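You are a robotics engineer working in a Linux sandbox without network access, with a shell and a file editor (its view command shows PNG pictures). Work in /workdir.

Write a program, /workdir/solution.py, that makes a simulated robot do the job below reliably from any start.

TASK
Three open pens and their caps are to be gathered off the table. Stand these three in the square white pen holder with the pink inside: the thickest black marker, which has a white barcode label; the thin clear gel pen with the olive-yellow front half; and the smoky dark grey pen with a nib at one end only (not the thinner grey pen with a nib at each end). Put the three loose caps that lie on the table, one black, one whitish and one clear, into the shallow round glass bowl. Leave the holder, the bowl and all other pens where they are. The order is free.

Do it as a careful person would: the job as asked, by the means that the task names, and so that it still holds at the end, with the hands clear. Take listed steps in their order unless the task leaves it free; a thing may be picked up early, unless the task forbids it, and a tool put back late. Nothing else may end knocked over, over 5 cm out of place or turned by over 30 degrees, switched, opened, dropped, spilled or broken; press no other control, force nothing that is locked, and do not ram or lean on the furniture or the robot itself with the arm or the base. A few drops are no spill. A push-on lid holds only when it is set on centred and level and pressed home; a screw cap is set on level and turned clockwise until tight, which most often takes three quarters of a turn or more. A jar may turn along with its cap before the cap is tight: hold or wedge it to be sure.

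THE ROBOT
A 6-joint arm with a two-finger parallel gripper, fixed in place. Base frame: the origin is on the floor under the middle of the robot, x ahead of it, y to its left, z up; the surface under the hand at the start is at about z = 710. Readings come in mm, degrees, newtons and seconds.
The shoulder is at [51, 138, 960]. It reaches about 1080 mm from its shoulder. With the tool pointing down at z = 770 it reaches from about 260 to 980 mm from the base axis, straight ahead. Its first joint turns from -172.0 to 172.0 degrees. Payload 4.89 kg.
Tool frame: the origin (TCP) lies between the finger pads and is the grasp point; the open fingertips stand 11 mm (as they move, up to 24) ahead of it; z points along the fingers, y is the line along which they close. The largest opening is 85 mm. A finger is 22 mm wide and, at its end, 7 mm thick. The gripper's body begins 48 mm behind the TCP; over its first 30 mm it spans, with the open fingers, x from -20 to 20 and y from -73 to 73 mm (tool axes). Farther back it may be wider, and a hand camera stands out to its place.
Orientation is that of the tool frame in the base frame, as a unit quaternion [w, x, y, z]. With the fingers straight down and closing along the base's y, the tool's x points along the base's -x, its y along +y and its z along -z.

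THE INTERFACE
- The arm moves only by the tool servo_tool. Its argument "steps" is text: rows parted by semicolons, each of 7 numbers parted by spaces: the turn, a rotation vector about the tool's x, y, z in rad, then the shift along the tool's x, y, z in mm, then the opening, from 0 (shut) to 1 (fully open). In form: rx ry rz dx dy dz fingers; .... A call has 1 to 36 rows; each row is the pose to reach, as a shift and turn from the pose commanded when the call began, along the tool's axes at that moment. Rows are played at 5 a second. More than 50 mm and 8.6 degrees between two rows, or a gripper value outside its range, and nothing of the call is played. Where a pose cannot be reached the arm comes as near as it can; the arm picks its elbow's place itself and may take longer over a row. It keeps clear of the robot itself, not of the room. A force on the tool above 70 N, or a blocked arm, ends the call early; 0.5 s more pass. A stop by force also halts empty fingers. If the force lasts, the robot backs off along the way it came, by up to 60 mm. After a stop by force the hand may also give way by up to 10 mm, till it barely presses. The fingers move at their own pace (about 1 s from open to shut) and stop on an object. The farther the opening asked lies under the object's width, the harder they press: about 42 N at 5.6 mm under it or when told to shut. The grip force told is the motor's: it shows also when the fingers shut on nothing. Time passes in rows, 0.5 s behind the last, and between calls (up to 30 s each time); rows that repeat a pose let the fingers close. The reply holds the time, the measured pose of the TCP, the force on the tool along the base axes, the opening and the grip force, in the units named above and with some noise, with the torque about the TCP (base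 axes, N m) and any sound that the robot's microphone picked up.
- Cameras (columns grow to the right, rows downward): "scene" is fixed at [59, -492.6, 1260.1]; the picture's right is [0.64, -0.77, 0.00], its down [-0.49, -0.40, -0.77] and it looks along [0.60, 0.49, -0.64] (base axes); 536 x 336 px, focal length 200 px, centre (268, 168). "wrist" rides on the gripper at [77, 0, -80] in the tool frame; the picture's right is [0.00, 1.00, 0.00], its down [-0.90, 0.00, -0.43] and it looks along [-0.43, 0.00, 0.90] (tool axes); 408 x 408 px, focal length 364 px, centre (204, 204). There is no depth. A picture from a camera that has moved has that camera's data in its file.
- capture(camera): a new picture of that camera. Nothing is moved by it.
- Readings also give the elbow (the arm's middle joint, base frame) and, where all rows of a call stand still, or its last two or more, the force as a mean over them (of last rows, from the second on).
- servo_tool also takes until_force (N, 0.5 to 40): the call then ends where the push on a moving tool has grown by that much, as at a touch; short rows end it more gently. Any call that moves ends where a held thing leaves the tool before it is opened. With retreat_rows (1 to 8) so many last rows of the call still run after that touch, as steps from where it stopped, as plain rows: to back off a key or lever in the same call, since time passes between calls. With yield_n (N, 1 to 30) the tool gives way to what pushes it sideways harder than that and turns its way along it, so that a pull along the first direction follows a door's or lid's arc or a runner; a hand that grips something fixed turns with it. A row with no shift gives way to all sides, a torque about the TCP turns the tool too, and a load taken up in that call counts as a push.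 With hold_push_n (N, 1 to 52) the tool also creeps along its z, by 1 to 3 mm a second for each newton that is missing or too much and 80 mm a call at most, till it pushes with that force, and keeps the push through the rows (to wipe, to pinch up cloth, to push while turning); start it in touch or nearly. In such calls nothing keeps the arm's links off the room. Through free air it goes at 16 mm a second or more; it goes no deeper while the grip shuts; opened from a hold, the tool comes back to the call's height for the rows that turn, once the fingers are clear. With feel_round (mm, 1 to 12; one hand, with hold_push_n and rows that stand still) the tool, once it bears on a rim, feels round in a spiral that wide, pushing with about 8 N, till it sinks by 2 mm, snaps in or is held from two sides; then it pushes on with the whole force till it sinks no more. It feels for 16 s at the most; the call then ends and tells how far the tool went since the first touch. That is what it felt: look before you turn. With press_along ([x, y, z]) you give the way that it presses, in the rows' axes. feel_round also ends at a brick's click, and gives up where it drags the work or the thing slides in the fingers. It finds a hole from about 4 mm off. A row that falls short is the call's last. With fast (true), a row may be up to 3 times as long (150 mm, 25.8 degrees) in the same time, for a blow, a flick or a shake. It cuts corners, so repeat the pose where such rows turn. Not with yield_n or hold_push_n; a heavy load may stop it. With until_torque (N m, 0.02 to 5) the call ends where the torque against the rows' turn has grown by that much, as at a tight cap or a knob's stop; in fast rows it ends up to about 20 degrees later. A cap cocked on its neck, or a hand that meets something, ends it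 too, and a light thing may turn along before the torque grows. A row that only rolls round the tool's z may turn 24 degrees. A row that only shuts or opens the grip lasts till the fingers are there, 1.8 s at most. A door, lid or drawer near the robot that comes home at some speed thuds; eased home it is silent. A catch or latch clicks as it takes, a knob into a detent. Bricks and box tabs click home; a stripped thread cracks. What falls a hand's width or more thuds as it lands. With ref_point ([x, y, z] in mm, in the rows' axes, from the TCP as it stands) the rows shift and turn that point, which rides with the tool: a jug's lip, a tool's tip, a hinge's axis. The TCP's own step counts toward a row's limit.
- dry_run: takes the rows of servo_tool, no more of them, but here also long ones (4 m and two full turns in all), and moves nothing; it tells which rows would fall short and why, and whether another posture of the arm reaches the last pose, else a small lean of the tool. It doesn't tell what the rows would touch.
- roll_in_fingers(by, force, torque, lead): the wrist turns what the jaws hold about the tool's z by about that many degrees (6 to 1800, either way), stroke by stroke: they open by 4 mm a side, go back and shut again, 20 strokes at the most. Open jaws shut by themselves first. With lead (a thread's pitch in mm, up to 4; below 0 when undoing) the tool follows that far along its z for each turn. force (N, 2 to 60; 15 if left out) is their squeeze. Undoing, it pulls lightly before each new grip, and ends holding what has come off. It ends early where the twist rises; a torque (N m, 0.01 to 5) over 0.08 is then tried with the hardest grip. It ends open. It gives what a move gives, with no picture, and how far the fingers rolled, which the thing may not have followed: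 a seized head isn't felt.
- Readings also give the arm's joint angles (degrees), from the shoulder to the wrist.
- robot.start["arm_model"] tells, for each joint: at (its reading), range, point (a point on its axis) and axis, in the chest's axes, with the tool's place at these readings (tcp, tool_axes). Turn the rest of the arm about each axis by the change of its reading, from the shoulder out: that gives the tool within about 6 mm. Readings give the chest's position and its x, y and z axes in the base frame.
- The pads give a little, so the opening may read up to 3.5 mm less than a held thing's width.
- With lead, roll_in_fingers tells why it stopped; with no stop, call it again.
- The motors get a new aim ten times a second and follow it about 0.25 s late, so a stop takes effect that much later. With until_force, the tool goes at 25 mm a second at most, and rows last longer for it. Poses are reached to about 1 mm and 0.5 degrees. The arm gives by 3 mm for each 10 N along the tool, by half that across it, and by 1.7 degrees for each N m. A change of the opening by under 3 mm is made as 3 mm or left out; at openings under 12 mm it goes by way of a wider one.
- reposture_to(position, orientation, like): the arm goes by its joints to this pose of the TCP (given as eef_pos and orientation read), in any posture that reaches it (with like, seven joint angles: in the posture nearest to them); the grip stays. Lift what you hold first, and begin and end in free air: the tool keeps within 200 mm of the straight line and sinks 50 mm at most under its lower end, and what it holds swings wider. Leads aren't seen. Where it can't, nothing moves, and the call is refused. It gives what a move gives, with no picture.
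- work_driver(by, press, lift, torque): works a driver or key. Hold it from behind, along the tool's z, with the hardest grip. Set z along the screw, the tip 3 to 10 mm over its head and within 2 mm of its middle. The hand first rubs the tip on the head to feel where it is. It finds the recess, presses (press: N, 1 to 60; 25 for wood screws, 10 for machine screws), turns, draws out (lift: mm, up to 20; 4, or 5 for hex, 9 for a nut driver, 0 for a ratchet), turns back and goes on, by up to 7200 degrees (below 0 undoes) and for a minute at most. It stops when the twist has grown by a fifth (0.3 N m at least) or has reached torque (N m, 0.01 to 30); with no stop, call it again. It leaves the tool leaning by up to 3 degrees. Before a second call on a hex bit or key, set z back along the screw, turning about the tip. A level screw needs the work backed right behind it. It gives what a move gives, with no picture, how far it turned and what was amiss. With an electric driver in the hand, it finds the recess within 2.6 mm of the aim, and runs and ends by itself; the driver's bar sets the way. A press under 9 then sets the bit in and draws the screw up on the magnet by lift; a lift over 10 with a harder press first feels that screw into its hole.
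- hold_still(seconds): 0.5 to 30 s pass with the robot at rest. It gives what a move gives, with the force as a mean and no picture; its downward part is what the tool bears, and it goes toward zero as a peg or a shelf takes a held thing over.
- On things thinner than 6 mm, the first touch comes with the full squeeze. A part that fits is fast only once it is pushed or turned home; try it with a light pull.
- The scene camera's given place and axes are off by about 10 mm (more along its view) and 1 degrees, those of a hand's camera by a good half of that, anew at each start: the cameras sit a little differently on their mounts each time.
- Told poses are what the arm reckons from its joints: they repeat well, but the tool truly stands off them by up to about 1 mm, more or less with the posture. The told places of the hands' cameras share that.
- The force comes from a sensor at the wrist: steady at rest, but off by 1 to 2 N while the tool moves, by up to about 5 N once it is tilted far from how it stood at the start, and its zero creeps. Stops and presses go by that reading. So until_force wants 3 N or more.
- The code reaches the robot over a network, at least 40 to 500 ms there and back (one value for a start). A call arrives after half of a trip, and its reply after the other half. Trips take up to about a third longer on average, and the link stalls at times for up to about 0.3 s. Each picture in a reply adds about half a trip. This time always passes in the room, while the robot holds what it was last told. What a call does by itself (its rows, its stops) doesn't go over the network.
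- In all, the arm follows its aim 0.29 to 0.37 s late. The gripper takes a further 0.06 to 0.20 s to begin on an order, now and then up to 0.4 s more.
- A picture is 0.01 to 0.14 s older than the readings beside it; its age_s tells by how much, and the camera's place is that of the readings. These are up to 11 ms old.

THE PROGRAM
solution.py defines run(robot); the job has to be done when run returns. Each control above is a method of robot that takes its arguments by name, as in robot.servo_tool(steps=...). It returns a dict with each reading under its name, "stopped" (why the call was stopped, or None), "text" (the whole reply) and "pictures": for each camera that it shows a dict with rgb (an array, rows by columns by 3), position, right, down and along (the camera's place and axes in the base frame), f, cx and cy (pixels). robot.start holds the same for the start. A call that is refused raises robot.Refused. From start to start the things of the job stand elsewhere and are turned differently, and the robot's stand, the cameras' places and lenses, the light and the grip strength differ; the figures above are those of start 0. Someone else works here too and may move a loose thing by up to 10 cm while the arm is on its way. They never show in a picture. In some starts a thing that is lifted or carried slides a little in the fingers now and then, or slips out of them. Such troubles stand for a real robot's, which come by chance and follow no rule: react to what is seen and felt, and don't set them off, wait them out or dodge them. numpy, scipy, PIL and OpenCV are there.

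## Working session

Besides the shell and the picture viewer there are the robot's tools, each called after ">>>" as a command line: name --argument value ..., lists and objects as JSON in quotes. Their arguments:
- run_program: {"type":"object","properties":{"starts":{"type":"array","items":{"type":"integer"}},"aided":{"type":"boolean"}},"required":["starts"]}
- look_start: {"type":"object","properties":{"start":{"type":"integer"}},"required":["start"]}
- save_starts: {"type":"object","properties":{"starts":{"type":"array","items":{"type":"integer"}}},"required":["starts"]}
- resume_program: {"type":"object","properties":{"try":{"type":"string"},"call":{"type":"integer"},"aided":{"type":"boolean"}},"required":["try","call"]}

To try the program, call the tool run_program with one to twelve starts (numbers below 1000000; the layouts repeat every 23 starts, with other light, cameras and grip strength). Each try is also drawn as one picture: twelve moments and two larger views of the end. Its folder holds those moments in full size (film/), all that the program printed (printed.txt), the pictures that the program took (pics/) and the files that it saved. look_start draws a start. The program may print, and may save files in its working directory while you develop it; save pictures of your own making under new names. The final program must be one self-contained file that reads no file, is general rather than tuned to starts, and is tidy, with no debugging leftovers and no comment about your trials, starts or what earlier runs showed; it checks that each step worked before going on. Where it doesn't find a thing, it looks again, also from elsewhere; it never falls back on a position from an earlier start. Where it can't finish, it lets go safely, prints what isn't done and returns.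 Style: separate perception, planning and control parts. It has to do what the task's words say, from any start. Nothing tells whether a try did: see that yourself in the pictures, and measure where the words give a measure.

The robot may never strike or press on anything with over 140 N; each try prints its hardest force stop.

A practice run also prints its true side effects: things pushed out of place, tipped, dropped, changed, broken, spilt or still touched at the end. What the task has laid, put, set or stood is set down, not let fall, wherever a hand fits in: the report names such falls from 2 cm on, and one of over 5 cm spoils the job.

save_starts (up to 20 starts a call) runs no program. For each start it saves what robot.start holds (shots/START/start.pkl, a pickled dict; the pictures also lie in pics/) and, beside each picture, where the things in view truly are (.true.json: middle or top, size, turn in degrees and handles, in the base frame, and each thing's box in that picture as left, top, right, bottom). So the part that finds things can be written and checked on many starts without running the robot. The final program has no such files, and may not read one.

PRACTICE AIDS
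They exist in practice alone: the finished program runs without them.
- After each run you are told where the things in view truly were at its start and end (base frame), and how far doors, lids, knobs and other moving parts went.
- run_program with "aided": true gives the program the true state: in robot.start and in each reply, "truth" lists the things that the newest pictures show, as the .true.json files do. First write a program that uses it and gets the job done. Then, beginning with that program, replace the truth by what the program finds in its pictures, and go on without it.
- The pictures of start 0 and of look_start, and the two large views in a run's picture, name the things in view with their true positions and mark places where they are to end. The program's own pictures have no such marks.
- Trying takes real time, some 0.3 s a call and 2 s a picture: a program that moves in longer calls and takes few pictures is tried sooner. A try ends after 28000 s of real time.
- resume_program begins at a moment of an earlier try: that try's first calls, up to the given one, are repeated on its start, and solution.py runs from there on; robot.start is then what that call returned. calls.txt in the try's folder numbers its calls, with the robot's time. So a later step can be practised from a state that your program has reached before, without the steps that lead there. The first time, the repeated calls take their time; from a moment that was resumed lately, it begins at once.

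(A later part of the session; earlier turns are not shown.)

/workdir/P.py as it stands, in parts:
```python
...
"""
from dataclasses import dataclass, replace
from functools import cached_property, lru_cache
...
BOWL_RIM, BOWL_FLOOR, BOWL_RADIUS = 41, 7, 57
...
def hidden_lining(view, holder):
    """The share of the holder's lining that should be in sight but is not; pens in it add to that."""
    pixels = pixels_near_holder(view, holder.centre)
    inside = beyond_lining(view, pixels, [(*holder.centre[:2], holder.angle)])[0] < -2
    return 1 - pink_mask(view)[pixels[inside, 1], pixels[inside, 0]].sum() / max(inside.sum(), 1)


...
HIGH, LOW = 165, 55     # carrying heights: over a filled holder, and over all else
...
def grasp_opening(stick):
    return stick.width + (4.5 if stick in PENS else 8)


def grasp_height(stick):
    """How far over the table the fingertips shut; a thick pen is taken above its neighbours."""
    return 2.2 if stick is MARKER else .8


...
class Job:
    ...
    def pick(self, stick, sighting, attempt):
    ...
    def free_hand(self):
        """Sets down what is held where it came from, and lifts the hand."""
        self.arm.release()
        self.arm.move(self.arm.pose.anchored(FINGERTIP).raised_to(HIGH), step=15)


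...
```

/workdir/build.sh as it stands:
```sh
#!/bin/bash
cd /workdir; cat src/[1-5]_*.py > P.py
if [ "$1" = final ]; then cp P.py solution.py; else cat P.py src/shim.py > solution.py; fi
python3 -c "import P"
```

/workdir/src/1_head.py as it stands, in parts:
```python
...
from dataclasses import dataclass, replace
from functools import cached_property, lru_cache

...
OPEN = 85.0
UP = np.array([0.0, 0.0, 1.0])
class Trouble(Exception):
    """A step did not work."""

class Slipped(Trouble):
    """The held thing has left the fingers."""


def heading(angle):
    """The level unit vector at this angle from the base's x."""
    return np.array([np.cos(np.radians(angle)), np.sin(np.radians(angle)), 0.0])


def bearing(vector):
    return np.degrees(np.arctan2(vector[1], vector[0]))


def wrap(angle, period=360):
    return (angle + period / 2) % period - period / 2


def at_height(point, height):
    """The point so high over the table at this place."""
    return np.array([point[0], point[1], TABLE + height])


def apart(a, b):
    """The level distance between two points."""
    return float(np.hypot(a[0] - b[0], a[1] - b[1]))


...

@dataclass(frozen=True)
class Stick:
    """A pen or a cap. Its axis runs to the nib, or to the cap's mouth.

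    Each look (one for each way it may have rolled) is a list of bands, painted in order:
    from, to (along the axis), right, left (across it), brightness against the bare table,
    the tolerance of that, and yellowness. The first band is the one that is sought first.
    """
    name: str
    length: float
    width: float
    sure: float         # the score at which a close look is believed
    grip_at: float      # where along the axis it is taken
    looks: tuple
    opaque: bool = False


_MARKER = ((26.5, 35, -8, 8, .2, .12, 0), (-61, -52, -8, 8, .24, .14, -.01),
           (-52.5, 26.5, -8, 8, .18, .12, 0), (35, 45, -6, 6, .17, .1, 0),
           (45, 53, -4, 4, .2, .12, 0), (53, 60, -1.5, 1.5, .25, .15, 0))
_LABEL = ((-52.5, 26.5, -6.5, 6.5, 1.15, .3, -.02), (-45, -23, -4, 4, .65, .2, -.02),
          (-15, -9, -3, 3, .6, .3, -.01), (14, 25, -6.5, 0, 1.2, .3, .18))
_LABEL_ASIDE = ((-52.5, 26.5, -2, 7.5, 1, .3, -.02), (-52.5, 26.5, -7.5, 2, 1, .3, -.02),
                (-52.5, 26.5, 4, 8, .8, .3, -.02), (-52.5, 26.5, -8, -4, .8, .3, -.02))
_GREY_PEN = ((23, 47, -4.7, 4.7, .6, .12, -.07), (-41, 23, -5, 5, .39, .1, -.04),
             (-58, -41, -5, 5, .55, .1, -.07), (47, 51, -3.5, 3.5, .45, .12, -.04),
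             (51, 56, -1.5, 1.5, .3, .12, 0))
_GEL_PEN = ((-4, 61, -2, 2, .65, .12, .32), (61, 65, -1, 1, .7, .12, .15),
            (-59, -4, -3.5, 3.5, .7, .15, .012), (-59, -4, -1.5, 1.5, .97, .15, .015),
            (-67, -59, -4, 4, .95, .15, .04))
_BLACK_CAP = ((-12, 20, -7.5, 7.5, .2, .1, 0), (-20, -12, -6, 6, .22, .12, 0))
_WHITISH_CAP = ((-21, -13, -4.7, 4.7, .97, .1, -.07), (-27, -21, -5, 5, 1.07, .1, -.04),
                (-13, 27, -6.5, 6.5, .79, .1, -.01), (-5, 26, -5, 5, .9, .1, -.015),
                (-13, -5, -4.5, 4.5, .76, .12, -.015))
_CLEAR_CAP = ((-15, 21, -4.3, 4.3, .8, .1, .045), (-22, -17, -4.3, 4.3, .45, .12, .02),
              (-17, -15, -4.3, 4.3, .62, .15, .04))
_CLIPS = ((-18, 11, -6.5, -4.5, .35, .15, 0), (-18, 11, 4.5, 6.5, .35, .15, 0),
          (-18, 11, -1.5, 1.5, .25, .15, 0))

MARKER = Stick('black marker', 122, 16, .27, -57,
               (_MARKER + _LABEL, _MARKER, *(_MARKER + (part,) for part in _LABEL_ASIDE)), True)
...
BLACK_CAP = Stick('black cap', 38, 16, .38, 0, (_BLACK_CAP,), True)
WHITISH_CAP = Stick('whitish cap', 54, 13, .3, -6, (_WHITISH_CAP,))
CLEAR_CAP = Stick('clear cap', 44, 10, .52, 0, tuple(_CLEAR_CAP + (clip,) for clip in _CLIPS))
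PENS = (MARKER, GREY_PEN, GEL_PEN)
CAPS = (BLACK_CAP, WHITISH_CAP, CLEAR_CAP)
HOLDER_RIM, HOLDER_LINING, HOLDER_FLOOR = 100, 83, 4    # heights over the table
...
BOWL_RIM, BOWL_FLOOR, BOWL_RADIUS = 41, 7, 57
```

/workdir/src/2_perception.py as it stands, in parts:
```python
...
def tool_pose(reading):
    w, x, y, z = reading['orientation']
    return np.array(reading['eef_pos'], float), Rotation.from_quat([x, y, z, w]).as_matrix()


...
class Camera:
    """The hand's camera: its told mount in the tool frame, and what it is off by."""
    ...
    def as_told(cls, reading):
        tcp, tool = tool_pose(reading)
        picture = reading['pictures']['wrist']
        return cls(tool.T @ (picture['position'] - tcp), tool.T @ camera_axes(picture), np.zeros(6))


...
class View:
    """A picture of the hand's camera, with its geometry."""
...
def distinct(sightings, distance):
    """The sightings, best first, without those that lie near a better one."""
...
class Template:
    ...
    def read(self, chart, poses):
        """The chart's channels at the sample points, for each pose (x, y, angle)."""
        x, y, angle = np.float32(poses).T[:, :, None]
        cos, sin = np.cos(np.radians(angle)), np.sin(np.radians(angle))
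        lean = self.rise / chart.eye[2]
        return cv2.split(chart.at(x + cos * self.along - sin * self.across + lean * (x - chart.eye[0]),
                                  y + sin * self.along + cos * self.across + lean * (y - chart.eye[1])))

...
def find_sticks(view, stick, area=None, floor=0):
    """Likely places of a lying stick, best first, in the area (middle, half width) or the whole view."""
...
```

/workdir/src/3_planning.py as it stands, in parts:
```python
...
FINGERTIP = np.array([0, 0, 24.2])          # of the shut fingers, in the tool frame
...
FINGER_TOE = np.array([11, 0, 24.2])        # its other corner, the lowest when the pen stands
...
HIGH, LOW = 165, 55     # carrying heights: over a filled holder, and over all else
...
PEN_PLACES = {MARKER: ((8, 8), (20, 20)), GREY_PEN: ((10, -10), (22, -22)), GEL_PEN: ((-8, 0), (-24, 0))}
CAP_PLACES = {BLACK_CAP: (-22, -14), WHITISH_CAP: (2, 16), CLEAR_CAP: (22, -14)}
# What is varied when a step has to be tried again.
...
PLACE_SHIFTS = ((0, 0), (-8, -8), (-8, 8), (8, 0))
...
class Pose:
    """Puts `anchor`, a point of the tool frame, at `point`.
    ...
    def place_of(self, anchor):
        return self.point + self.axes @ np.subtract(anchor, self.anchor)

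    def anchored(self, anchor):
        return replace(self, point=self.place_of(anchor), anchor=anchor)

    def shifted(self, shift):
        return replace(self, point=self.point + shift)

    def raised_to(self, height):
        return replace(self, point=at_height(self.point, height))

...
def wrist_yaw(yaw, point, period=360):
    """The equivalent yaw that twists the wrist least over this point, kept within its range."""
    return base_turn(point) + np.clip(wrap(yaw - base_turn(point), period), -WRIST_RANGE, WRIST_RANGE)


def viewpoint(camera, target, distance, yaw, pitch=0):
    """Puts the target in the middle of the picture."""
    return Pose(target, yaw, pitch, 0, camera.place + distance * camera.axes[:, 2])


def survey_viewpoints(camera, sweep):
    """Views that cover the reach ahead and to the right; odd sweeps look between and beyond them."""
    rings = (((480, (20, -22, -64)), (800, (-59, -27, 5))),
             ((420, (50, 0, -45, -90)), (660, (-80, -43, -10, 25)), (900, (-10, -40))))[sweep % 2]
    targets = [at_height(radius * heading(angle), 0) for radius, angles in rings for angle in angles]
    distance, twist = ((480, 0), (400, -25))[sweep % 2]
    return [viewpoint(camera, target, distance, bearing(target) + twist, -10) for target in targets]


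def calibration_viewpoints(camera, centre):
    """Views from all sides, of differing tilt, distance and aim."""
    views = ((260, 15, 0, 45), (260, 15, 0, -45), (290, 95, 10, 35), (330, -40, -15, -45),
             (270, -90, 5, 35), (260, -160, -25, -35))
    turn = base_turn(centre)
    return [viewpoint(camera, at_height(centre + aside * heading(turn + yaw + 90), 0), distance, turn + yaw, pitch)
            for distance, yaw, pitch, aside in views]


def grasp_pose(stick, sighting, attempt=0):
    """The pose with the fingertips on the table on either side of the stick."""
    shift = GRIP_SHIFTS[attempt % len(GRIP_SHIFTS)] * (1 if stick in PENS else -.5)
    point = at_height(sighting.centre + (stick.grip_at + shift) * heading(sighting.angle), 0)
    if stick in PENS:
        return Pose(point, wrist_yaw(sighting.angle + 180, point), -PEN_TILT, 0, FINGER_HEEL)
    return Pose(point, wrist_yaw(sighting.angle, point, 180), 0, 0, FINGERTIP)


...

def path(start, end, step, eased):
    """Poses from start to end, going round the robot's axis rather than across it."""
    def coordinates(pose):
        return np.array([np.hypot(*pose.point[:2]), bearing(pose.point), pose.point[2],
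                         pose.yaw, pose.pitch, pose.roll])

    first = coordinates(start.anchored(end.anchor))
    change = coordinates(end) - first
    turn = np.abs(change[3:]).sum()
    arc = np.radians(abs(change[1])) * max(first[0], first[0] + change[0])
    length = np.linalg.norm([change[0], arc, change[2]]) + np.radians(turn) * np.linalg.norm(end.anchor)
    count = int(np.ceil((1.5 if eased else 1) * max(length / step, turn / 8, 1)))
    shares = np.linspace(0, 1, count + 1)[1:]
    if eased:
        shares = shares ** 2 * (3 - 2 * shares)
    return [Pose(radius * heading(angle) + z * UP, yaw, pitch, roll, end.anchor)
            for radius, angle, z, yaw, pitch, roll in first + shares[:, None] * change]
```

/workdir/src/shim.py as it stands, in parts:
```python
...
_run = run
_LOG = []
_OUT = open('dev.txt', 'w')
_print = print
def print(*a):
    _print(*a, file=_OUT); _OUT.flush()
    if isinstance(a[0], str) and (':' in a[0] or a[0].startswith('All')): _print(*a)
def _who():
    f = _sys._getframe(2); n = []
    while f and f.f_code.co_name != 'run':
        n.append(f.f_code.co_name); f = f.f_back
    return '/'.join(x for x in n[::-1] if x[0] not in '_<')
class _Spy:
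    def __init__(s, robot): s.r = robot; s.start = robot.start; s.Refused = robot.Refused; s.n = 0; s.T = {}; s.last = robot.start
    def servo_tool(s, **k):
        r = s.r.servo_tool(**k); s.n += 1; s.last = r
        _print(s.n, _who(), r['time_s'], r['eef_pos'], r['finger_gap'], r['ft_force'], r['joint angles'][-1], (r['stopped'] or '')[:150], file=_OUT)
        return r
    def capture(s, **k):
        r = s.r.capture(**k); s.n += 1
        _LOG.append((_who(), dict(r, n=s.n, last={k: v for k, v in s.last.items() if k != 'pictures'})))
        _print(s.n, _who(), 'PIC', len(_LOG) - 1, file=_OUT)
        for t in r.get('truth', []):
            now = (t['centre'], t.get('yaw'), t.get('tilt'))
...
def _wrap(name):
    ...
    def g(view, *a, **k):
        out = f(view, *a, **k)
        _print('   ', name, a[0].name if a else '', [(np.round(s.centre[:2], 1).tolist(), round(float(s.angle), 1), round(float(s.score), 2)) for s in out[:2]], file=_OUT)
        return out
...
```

```bash
cd /workdir && cp -r src src_v1 && python3 - <<'EOF'
import re
p='src/1_head.py'; s=open(p).read()
s=s.replace('''class Slipped(Trouble):
    """The held thing has left the fingers."""
''','''class Slipped(Trouble):
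    """The held thing has left the fingers."""


class NotFound(Trouble):
    """A whole search has not turned a thing up."""
''')
open(p,'w').write(s)

p='src/3_planning.py'; s=open(p).read()
a=s.index('def survey_viewpoints'); b=s.index('def calibration_viewpoints')
s=s[:a]+'''def survey_viewpoints(camera, sweep):
    """Views that cover the reach ahead and to the right; odd sweeps look between and beyond them."""
    rings = (((540, (20, -8, -36, -64)), (900, (-62, -41, -20, 1, 22))),
             ((460, (45, 6, -22, -50, -78)), (740, (-72, -51, -30, -10, 11, 32))))[sweep % 2]
    distance, twist = ((500, 0), (420, -25))[sweep % 2]
    targets = [at_height(radius * heading(angle), 0) for radius, angles in rings for angle in angles]
    return [viewpoint(camera, target, distance, bearing(target) + twist, -5) for target in targets]


def nearby_viewpoints(camera, place):
    """Two wide views that have the place now left and now right of the fingers."""
    yaw = bearing(place)
    return [viewpoint(camera, at_height(place + 40 * heading(yaw) + aside * heading(yaw + 90), 0), 430, yaw, -5)
            for aside in (70, -70)]


'''+s[b:]
a=s.index('def grasp_pose')
s=s[:a]+'''def stick_viewpoint(camera, stick, lead, retry):
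    """A close view with the hand about as it will grasp; each retry shifts the glare."""
    twist, pitch = ((0, -5), (35, 10), (-35, -20))[retry]
    return viewpoint(camera, lead.centre, 280, wrist_yaw(grasp_pose(stick, lead).yaw + twist, lead.centre), pitch)


def holder_viewpoint(camera, holder, retry):
    """A view into the holder past a pen in the hand."""
    yaw = holder_facing(holder)
    return viewpoint(camera, holder.centre + (-62, -62, 62)[retry] * heading(yaw + 90), 230, yaw)


def bowl_viewpoint(bowl, inland, retry):
    """A view of the bowl past a cap in the hand, which stays on the side away from the table's edge."""
    yaw = wrist_yaw(bearing(inland - bowl.centre) + (0, -30, 30)[retry], bowl.centre)
    return Pose(at_height(bowl.centre + 75 * heading(yaw), 130), yaw, -25, 0, FINGERTIP)


def hover_pose(stick, sighting, attempt):
    """The last view before a grasp."""
    grasp = grasp_pose(stick, sighting, attempt)
    return grasp.raised_to(65).shifted((0, 25, -25)[attempt % 3] * heading(grasp.yaw + 90))


'''+s[a:]
a=s.index('@dataclass(frozen=True)\nclass Hold'); b=s.index('def path(')
s=s[:a]+'''@dataclass(frozen=True)
class Hold:
    """How a stick lies in the fingers (its middle and axis in the tool frame), and where it was taken."""
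    stick: Stick
    centre: np.ndarray
    axis: np.ndarray
    taken_at: Pose

    @classmethod
    def from_grasp(cls, stick, sighting, pose):
        """The jaws bring the stick into their middle plane as they shut."""
        centre = pose.axes.T @ (sighting.centre - pose.place_of((0, 0, 0))) * (1, 0, 1)
        axis = pose.axes.T @ heading(sighting.angle) * (1, 0, 1)
        return cls(stick, centre, axis / np.linalg.norm(axis), pose)

    @property
    def tip(self):
        """The point that leads when the stick is set down: a pen's nib, or the fingertips at a cap's middle."""
        if self.stick in PENS:
            return self.centre + self.axis * self.stick.length / 2
        return FINGERTIP + (self.centre[0], 0, 0)


def holder_facing(holder):
    """The yaw that is square to the holder's side and nearest to straight out from the robot."""
    outward = bearing(holder.centre)
    return outward + wrap(holder.angle - outward, 90)


def standing_poses(hold, holder, yaw, attempt):
    """The pen dipped into the holder, and the pen on its floor, leaning almost against the rim."""
    foot, crossing = np.array(PEN_PLACES[hold.stick], float)
    foot = foot + PLACE_SHIFTS[attempt]
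    ahead, left = np.degrees(np.arctan((crossing - foot) / (HOLDER_RIM - HOLDER_FLOOR)))
    point = holder.centre + foot[0] * heading(yaw) + foot[1] * heading(yaw + 90)
    upright = bearing(hold.axis[[2, 0]])
    dipped = Pose(at_height(point, 55), yaw, upright - 10, 0, hold.tip)
    standing = Pose(at_height(point, HOLDER_FLOOR), yaw, upright - ahead, -left, hold.tip)
    return dipped, standing.shifted(UP * max(HOLDER_RIM + 6 - standing.anchored(FINGER_TOE).height, -3))


def laying_pose(hold, bowl, yaw, attempt):
    """The fingertips on the bowl's floor, with the cap at a place of its own."""
    ahead, left = np.add(CAP_PLACES[hold.stick], PLACE_SHIFTS[attempt])
    point = bowl.centre + ahead * heading(yaw) + left * heading(yaw + 90)
    return Pose(at_height(point, BOWL_FLOOR), yaw, 0, 0, hold.tip)


'''+s[b:]
s=s.replace("CAP_PLACES = {BLACK_CAP: (-22, -14), WHITISH_CAP: (2, 16), CLEAR_CAP: (22, -14)}","CAP_PLACES = {BLACK_CAP: (-20, -11), WHITISH_CAP: (0, 14), CLEAR_CAP: (22, -11)}")
open(p,'w').write(s)
EOF
cat > src/4_control.py <<'EOF'
# ======================================================================================
# Control
# ======================================================================================

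class Arm:
    """Moves the hand and keeps watch on what it holds."""
    ROWS_PER_CALL = 36
    TOUCH = 3.5     # N

    def __init__(self, robot):
        self.robot = robot
        self.reading = robot.start
        self.opening = OPEN
        self.hold = None

    @property
    def gap(self):
        return self.reading['finger_gap']

    @property
    def pose(self):
        """The measured pose, anchored at the tip of the fingers or of what they hold."""
        tcp, axes = tool_pose(self.reading)
        yaw, roll, tilt = Rotation.from_matrix(axes * (-1, 1, -1)).as_euler('ZXY', degrees=True)
        joints = self.reading['joint angles']
        by_joints = joints[0] - joints[-1]
        pose = Pose(tcp, by_joints + wrap(yaw - by_joints), -tilt, roll)
        return pose.anchored(self.hold.tip if self.hold else FINGERTIP)

    def picture(self):
        return self.robot.capture(camera='wrist')['pictures']['wrist']

    def _steps(self, poses):
        tcp, axes = tool_pose(self.reading)
        rows = [(*Rotation.from_matrix(axes.T @ pose.axes).as_rotvec(),
                 *axes.T @ (pose.place_of((0, 0, 0)) - tcp), self.opening / OPEN) for pose in poses]
        return '; '.join(' '.join(f'{value:.5f}' for value in row) for row in rows)

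    def _follow(self, poses, **options):
        """Goes through the poses; tells why it stopped short, if it did."""
        for first in range(0, len(poses), self.ROWS_PER_CALL):
            try:
                self.reading = self.robot.servo_tool(steps=self._steps(poses[first:first + self.ROWS_PER_CALL]),
                                                     **options)
            except self.robot.Refused as refusal:
                raise Trouble(f'a move was refused ({refusal})') from None
            if self.hold and self.gap < self.hold.stick.width / 2:
                self.hold = None
                raise Slipped('it slipped out of the fingers')
            if self.reading['stopped']:
                return self.reading['stopped']
        return None

    def can_reach(self, goal):
        way = path(self.pose.raised_to(max(self.pose.height, HIGH)), goal, 50, False)[::-4][::-1]
        return not self.robot.dry_run(steps=self._steps(way))['text'].startswith('would fall short')

    def move(self, goal, step=40, opening=None):
        """A free move, ending at rest."""
        if opening is not None:
            self.opening = opening
        stopped = self._follow(path(self.pose, goal, step, True) + [goal] * 2)
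        if stopped:
            raise Trouble(f'a move was stopped ({stopped})')
        if np.linalg.norm(self.pose.place_of(goal.anchor) - goal.point) > 8:
            raise Trouble('a pose is out of reach')

    def rise(self, height, step=40):
        if self.pose.height < height:
            self.move(self.pose.raised_to(height), step)

    def travel(self, goal, opening=None):
        """A move that first rises clear of everything and comes down only over the goal."""
        here = self.pose
        there = goal.anchored(here.anchor)
        if apart(here.point, there.point) > 60 or abs(here.yaw - there.yaw) > 30:
            if here.height < HIGH - 20:
                self.rise(HIGH)
            if there.height < HIGH - 20:
                self.move(there.raised_to(HIGH), opening=opening)
        self.move(there, opening=opening)

    def feel(self, goal, step=2):
        """Moves slowly until something is touched; tells whether it was."""
        return bool(self._follow(path(self.pose, goal, step, False) + [goal], until_force=self.TOUCH))

    def set_fingers(self, opening):
        self.opening = opening
        self._follow([self.pose] * 2)

    def grip(self, hold):
        """Shuts the fingers; tells whether they hold a thing of the right width."""
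        self.set_fingers(0)
        if abs(self.gap - hold.stick.width) < 3.5:
            self.hold = hold
        return self.hold is not None

    def release(self):
        self.hold = None
        self.set_fingers(min(self.gap + 5, OPEN))


EOF
cat > src/5_job.py <<'EOF'
# ======================================================================================
# The job
# ======================================================================================

def best_of(sightings, least):
    return sightings[0] if sightings and sightings[0].score > least else None


class Scout:
    """Moves the camera about to find things."""

    def __init__(self, arm):
        self.arm = arm
        self.camera = Camera.as_told(arm.reading)
        self.view = None        # the latest one
        self.overview = []
        self.sweeps = 0
        self.inland = None      # a place well inside the table

    def look(self):
        self.view = View(self.arm.picture(), self.camera, self.arm.gap)
        return self.view

    def look_from(self, poses):
        """The views from those poses that are in reach, if need be with the hand tilted outwards."""
        views = []
        for pose in poses:
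            tilted = (replace(pose, pitch=pose.pitch + tilt) for tilt in (0, 12, 24, 36))
            pose = next(filter(self.arm.can_reach, tilted), None)
            if pose:
                self.arm.travel(pose, opening=None if self.arm.hold else OPEN)
                views.append(self.look())
        return views

    def survey(self):
        self.overview = self.look_from(survey_viewpoints(self.camera, self.sweeps))
        self.sweeps += 1
        return self.overview

    def calibrate(self):
        """Corrects the camera's mount by looking at the pens from all sides."""
        for _ in range(2):
            leads = [replace(lead, score=lead.score / pen.sure)
                     for view in self.survey() for pen in PENS for lead in find_sticks(view, pen)]
            for lead in distinct(leads, 80)[:2]:
                views = self.look_from(calibration_viewpoints(self.camera, lead.centre))
                camera = calibrate(views, lead.centre) if len(views) > 3 else None
                if camera:
                    self.camera, self.inland = camera, lead.centre
                    self.overview = [View(view.picture, camera) for view in self.overview]
                    return
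        raise Trouble('the camera could not be calibrated')

    def close_in(self, find, aim, sure, lead):
        """Looks closely at a lead, until the thing is seen surely and about where the camera was aimed."""
        for retry in range(3):
            seen = best_of([s for view in self.look_from([aim(lead, retry)]) for s in find(view)], sure / 2)
            if seen is None or seen.score > sure and apart(seen.centre, lead.centre) < 35:
                return seen
            lead = seen
        return None

    def search(self, name, find, aim, sure, last_seen):
        """Follows up leads: the last known place, what lies around it, and then new surveys."""
        def leads_in(views):
            leads = distinct([s for view in views for s in find(view) if s.score > .4 * sure], 30)
            return [lead for lead in leads[:3] if lead.score > leads[0].score / 2]

        def all_leads():
            known = [last_seen] if last_seen else leads_in(self.overview)
            if known:
                yield known[0]
                yield from leads_in(self.look_from(nearby_viewpoints(self.camera, known[0].centre)))
                yield from known[1:]
            if not self.arm.hold:
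                yield from leads_in(self.survey())
                yield from leads_in(self.survey())

        for lead in all_leads():
            found = self.close_in(find, aim, sure, lead)
            if found:
                return found
        raise (Trouble if self.arm.hold else NotFound)(f'the {name} was not found')

    def find_stick(self, stick, last_seen):
        return self.search(stick.name, partial(find_sticks, stick=stick),
                           partial(stick_viewpoint, self.camera, stick), stick.sure, last_seen)

    def find_holder(self, last_seen):
        return self.search('holder', find_holders, partial(holder_viewpoint, self.camera), .72, last_seen)

    def find_bowl(self, last_seen):
        return self.search('bowl', find_bowls, lambda lead, retry: bowl_viewpoint(lead, self.inland, retry),
                           .45, last_seen)


class Job:
    ATTEMPTS = 6

    def __init__(self, robot):
        self.arm = Arm(robot)
        self.scout = Scout(self.arm)
        self.holder = self.bowl = None
        self.holder_yaw = self.bowl_yaw = None      # kept, so that each thing has a place of its own
        self.lining_hidden = 0
        self.last_seen = {}
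        self.left = list(PENS + CAPS)

    def run(self):
        self.scout.calibrate()
        for stick in 2 * self.left:
            if stick in self.left and self.gather(stick):
                self.left.remove(stick)
        self.arm.rise(HIGH + 50)

    def gather(self, stick):
        """Brings a pen or a cap to its place; tells whether it is there."""
        put, is_in_place = (self.stand, self.is_in_holder) if stick in PENS else (self.lay, self.is_in_bowl)
        for attempt in range(self.ATTEMPTS):
            try:
                if attempt or self.holder is None or self.bowl is None:
                    if is_in_place(stick):
                        return True
                self.pick(stick, attempt)
                put(self.arm.hold)
                if is_in_place(stick, released=True):
                    return True
            except Trouble as trouble:
                print(f'{stick.name}: {trouble}')
                self.free_hand()
                if isinstance(trouble, NotFound):
                    break
        return False
EOF
sed -i 's/from functools import cached_property, lru_cache/from functools import cached_property, lru_cache, partial/' src/1_head.py
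```

```text
(no output)
```

```bash
cd /workdir && python3 - <<'EOF'
p='src/5_job.py'; s=open(p).read()
a=s.index('    def find_stick(self')
s=s[:a]+'''    def find_stick(self, stick, last_seen):
        return self.search(stick.name, partial(find_sticks, stick=stick),
                           partial(stick_viewpoint, self.camera, stick), stick.sure, last_seen)


class Holder:
    """Keeps track of the pen holder and stands pens in it."""

    def __init__(self, arm, scout):
        self.arm, self.scout = arm, scout
        self.sighting = None
        self.yaw = None     # follows one and the same side, so that each pen has a place of its own
        self.hidden = 0

    def locate(self):
        self.sighting = self.scout.search('holder', find_holders, partial(holder_viewpoint, self.scout.camera),
                                          .72, self.sighting)
        facing = holder_facing(self.sighting)
        if self.yaw is None or abs(self.yaw - facing) > 60 and abs(self.yaw - bearing(self.sighting.centre)) > 55:
            self.yaw = facing
        self.yaw += wrap(facing - self.yaw, 90)
        if not self.arm.hold:
            self.hidden = hidden_lining(self.scout.view, self.sighting)

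    def has_got(self, pen):
        """Looks whether more of the lining is hidden than at the last look."""
        before = self.hidden
        self.locate()
        print('rise', before, self.hidden)
        return self.hidden > before + .015

    def receive(self, hold):
        """Stands the held pen in the holder, nib down."""
        for attempt in range(len(PLACE_SHIFTS)):
            self.locate()
            dipped, standing = standing_poses(hold, self.sighting, self.yaw, attempt)
            self.arm.move(dipped.raised_to(HIGH - 15), step=25)
            if not self.arm.feel(dipped, step=4) and self.surrounds_pen():
                self.arm.feel(standing, step=2.5)
                if self.arm.pose.height < HOLDER_FLOOR + 16:
                    self.arm.release()
                    here = self.arm.pose
                    self.arm.move(here.shifted(-45 * here.axes[:, 2] + 10 * UP), step=8)
                    self.arm.rise(HIGH + 20)
                    return
            print('again', self.arm.pose.height)
            self.arm.rise(HIGH - 15, step=10)
        raise Trouble('it would not go into the holder')

    def surrounds_pen(self):
        hidden = hidden_lining(self.scout.look(), self.sighting)
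        print('dipped', hidden)
        return hidden < .75


class Bowl:
    """Keeps track of the glass bowl and lays caps in it."""

    def __init__(self, arm, scout):
        self.arm, self.scout = arm, scout
        self.sighting = None
        self.yaw = None

    def locate(self):
        self.sighting = self.scout.search('bowl', find_bowls, partial(bowl_viewpoint, self.scout.inland),
                                          .45, self.sighting)
        if self.yaw is None:
            self.yaw = wrist_yaw(self.arm.pose.yaw, self.sighting.centre, 180)

    def has_got(self, cap):
        """Looks whether the cap lies in the bowl."""
        self.locate()
        seen = find_sticks(self.scout.view, cap, (self.sighting.centre, BOWL_RADIUS + 25), BOWL_FLOOR)
        return any(s.score > cap.sure / 2 and apart(s.centre, self.sighting.centre) < BOWL_RADIUS - 12 for s in seen)

    def receive(self, hold):
        """Lays the held cap in the bowl."""
        for attempt in range(len(PLACE_SHIFTS)):
            self.locate()
            goal = laying_pose(hold, self.sighting, self.yaw, attempt)
            self.arm.move(goal.raised_to(LOW), step=25)
            self.arm.feel(goal.raised_to(-4))
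            print('touch', self.arm.pose.height - hold.taken_at.height)
            if BOWL_FLOOR / 3 < self.arm.pose.height < BOWL_FLOOR + 17:
                self.arm.release()
                self.arm.rise(LOW + 15, step=10)
                return
            self.arm.rise(LOW, step=10)
        raise Trouble('it would not go into the bowl')


class Job:
    ATTEMPTS = 6

    def __init__(self, robot):
        self.arm = Arm(robot)
        self.scout = Scout(self.arm)
        self.holder, self.bowl = Holder(self.arm, self.scout), Bowl(self.arm, self.scout)
        self.last_seen = {}
        self.left = list(PENS + CAPS)

    def run(self):
        self.scout.calibrate()
        for stick in 2 * self.left:
            if stick in self.left and self.gather(stick, self.holder if stick in PENS else self.bowl):
                self.left.remove(stick)
        self.arm.rise(HIGH + 50)

    def gather(self, stick, container):
        """Brings a pen or a cap into its container; tells whether it got there."""
        for attempt in range(self.ATTEMPTS):
            try:
                if self.deliver(stick, container, attempt):
                    return True
            except Trouble as trouble:
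                print(f'{stick.name}: {trouble}')
                self.free_hand()
                if isinstance(trouble, NotFound):
                    break
        return False

    def deliver(self, stick, container, attempt):
        if container.sighting is None:
            container.locate()
        sighting = self.last_seen[stick] = self.scout.find_stick(stick, self.last_seen.get(stick))
        if apart(sighting.centre, container.sighting.centre) < BOWL_RADIUS - 12 and stick in CAPS:
            return True
        try:
            self.pick(stick, self.hover(stick, sighting, attempt), attempt)
            container.receive(self.arm.hold)
        except Slipped as slip:
            print(f'{stick.name}: {slip}')
        self.last_seen[stick] = replace(sighting, centre=at_height(self.arm.let_go_at, 0))
        return apart(self.arm.let_go_at, container.sighting.centre) < 80 and container.has_got(stick)

    def hover(self, stick, sighting, attempt):
        """Brings the open hand over the stick until a fresh picture shows it where it was expected."""
        for _ in range(3):
            self.arm.travel(hover_pose(stick, sighting, attempt))
            seen = find_sticks(self.scout.look(), stick, (sighting.centre, stick.length / 2 + 50))
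            best = best_of(seen, stick.sure / 2)
            if best and apart(best.centre, sighting.centre) < 6 and abs(wrap(best.angle - sighting.angle, 180)) < 12:
                return best
            sighting = best_of(seen, stick.sure)
            if sighting is None:
                break
        raise Trouble('it is no longer where it was')

    def pick(self, stick, sighting, attempt):
        grasp = grasp_pose(stick, sighting, attempt)
        self.arm.move(grasp.raised_to(26), step=8, opening=grasp_opening(stick))
        self.arm.feel(grasp.raised_to(-4))
        touch = self.arm.pose.anchored(grasp.anchor).height
        if touch > 3 + attempt:
            raise Trouble('the fingers came down on something')
        self.arm.move(grasp.raised_to(touch + grasp_height(stick) * (touch < 3)))
        if not self.arm.grip(Hold.from_grasp(stick, sighting, self.arm.pose)):
            raise Trouble('the fingers did not get it')
        self.arm.move(grasp.raised_to(LOW), step=12)

    def free_hand(self):
        """Sets down what is held where it was taken, and lifts the hand."""
        if self.arm.hold:
            place = self.arm.hold.taken_at
            with suppress(Trouble):
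                self.arm.travel(place.shifted(30 * UP))
                self.arm.feel(place.shifted(-4 * UP))
        with suppress(Trouble):
            if self.arm.hold:
                self.arm.feel(self.arm.pose.raised_to(-4), step=4)
        with suppress(Trouble):
            self.arm.release()
            self.arm.rise(HIGH, step=15)


def run(robot):
    job = Job(robot)
    try:
        job.run()
    except Trouble as trouble:
        print(trouble)
    if job.left:
        print('Not done: ' + ', '.join(stick.name for stick in job.left))
    else:
        print('All three pens stand in the holder and all three caps lie in the bowl.')
'''
s=s.replace('''        if self.yaw is None or abs(self.yaw - facing) > 60 and abs(self.yaw - bearing(self.sighting.centre)) > 55:
            self.yaw = facing
        self.yaw += wrap(facing - self.yaw, 90)
''','''        keep_side = self.yaw is not None and abs(self.yaw - bearing(self.sighting.centre)) < 55
        self.yaw = self.yaw + wrap(facing - self.yaw, 90) if keep_side else facing
''')
open(p,'w').write(s)

p='src/4_control.py'; s=open(p).read()
s=s.replace('''        self.hold = None

    @property
    def gap''','''        self.hold = None
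        self.let_go_at = None

    @property
    def gap''')
s=s.replace('''                self.hold = None
                raise Slipped''','''                self._lose_hold()
                raise Slipped''')
s=s.replace('''    def release(self):
        self.hold = None
''','''    def _lose_hold(self):
        self.let_go_at = self.pose.place_of(self.hold.centre)
        self.hold = None

    def release(self):
        if self.hold:
            self._lose_hold()
''')
open(p,'w').write(s)
p='src/3_planning.py'; s=open(p).read()
s=s.replace("def bowl_viewpoint(bowl, inland, retry):","def bowl_viewpoint(inland, bowl, retry):")
open(p,'w').write(s)
p='src/1_head.py'; s=open(p).read()
s=s.replace("from dataclasses","from contextlib import suppress\nfrom dataclasses")
open(p,'w').write(s)

p='src/shim.py'; s=open(p).read()
s=s.replace('''(r['stopped'] or '')[:150], file=_OUT)
        return r''','''(r['stopped'] or '')[:150], file=_OUT)
        s.truth(r)
        return r
    def dry_run(s, **k):
        r = s.r.dry_run(**k); s.n += 1
        if s.n < 3 or 'short' in r['text']: _print(s.n, 'dry', r['text'][:150], file=_OUT)
        return r''')
s=s.replace('''file=_OUT)
        for t in r.get('truth', []):
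            now = (t['centre'], t.get('yaw'), t.get('tilt'))
            if s.T.get(t['name']) != now: _print('   truth', t['name'], now, file=_OUT)
            s.T[t['name']] = now
        return r''','''file=_OUT)
        s.truth(r)
        return r
    def truth(s, r):
        for t in r.get('truth', []):
            now = (t['centre'], t.get('yaw'), t.get('tilt'))
            if s.T.get(t['name']) != now and (t['name'] in s.T or t['name'] in _NAMES): _print('   truth', t['name'], now, file=_OUT)
            s.T[t['name']] = now''')
s=s.replace("_LOG = []","_LOG = []\n_NAMES = ('thick black marker','grey rollerball pen','olive gel pen','thick marker cap','rollerball cap','olive gel pen cap','pen holder','frosted glass bowl')")
s=s.replace("a[0].name if a else ''","(a[0] if a else k['stick']).name if a or k else ''")
open(p,'w').write(s)
EOF
./build.sh && python3 -m pyflakes P.py 2>/dev/null; wc -l P.py
```

```text
1110 P.py
```

>>> run_program --starts '[0]' --aided true

```text
start 0: the program ran to its end; ended at 1223 s after 758 calls; force stops 0; side effects: none; picture: runs/008_start0/film.png
truly, at the start (base frame, mm): thick black marker middle [582.0, -97.0, 718.0], turned -97.0 degrees; pen holder middle [857.0, -121.0, 761.0], turned 6.0 degrees; thick marker cap middle [592.0, -388.0, 717.0], turned -125.0 degrees; frosted glass bowl middle [262.0, -325.0, 730.0], turned 160.0 degrees; grey rollerball pen middle [584.0, -35.0, 715.0], turned -92.0 degrees; rollerball cap middle [554.0, -392.0, 715.0], turned 12.0 degrees; olive gel pen middle [583.0, -71.0, 714.0], turned -94.0 degrees; sponge middle [520.0, 240.0, 726.0]; dried-out brown marker middle [637.0, 296.0, 717.0], turned -90.0 degrees
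truly, at the end (base frame, mm): thick black marker middle [873.0, -102.0, 775.0], turned 97.0 degrees; pen holder middle [857.0, -121.0, 761.0], turned 6.0 degrees; thick marker cap middle [267.0, -302.0, 725.0], turned 126.0 degrees; frosted glass bowl middle [262.0, -325.0, 730.0], turned 160.0 degrees; grey rollerball pen middle [879.0, -138.0, 772.0], turned 93.0 degrees; rollerball cap middle [271.0, -335.0, 723.0], turned -47.0 degrees; olive gel pen middle [835.0, -123.0, 781.0], turned 97.0 degrees; album cover middle [855.0, 192.0, 748.0], turned to -0.0 degrees (shut 0.0, open 178.0); black brush pen middle [623.0, -116.0, 715.0], turned -98.0 degrees; photo album middle [855.0, 194.0, 734.0], turned -91.0 degrees; peach gel pen middle [596.0, -135.0, 715.0], turned -99.0 degrees; black sign pen middle [607.0, -161.0, 715.0], turned -99.0 degrees; grey twin-tip pen middle [587.0, -145.0, 714.0], turned -100.0 degrees; frosted gel pen middle [550.0, -220.0, 714.0], turned -97.0 degrees; grey twin marker middle [574.0, -274.0, 721.0], turned -88.0 degrees; black charcoal pencil middle [558.0, -259.0, 714.0], turned -88.0 degrees
truly, parts that move: broad pen nib turns from 0 (shut) to 2 (open) degrees: 0 at the start, 0 to 0 on the way, 0 at the end; pen button slides from 0 (shut) to 5 (open) mm: -0 at the start, -0 to -0 on the way, -0 at the end; album cover turns from 0 (shut) to 178 (open) degrees: -0 at the start, -0 to -0 on the way, -0 at the end; left table drawer slides from 0 (shut) to 280 (open) mm: -0 at the start, -0 to -0 on the way, -0 at the end; right table drawer slides from 0 (shut) to 280 (open) mm: 0 at the start, 0 to 0 on the way, 0 at the end
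clear cap: the clear cap was not found
clear cap: a pose is out of reach
clear cap: the clear cap was not found
Not done: clear cap
```

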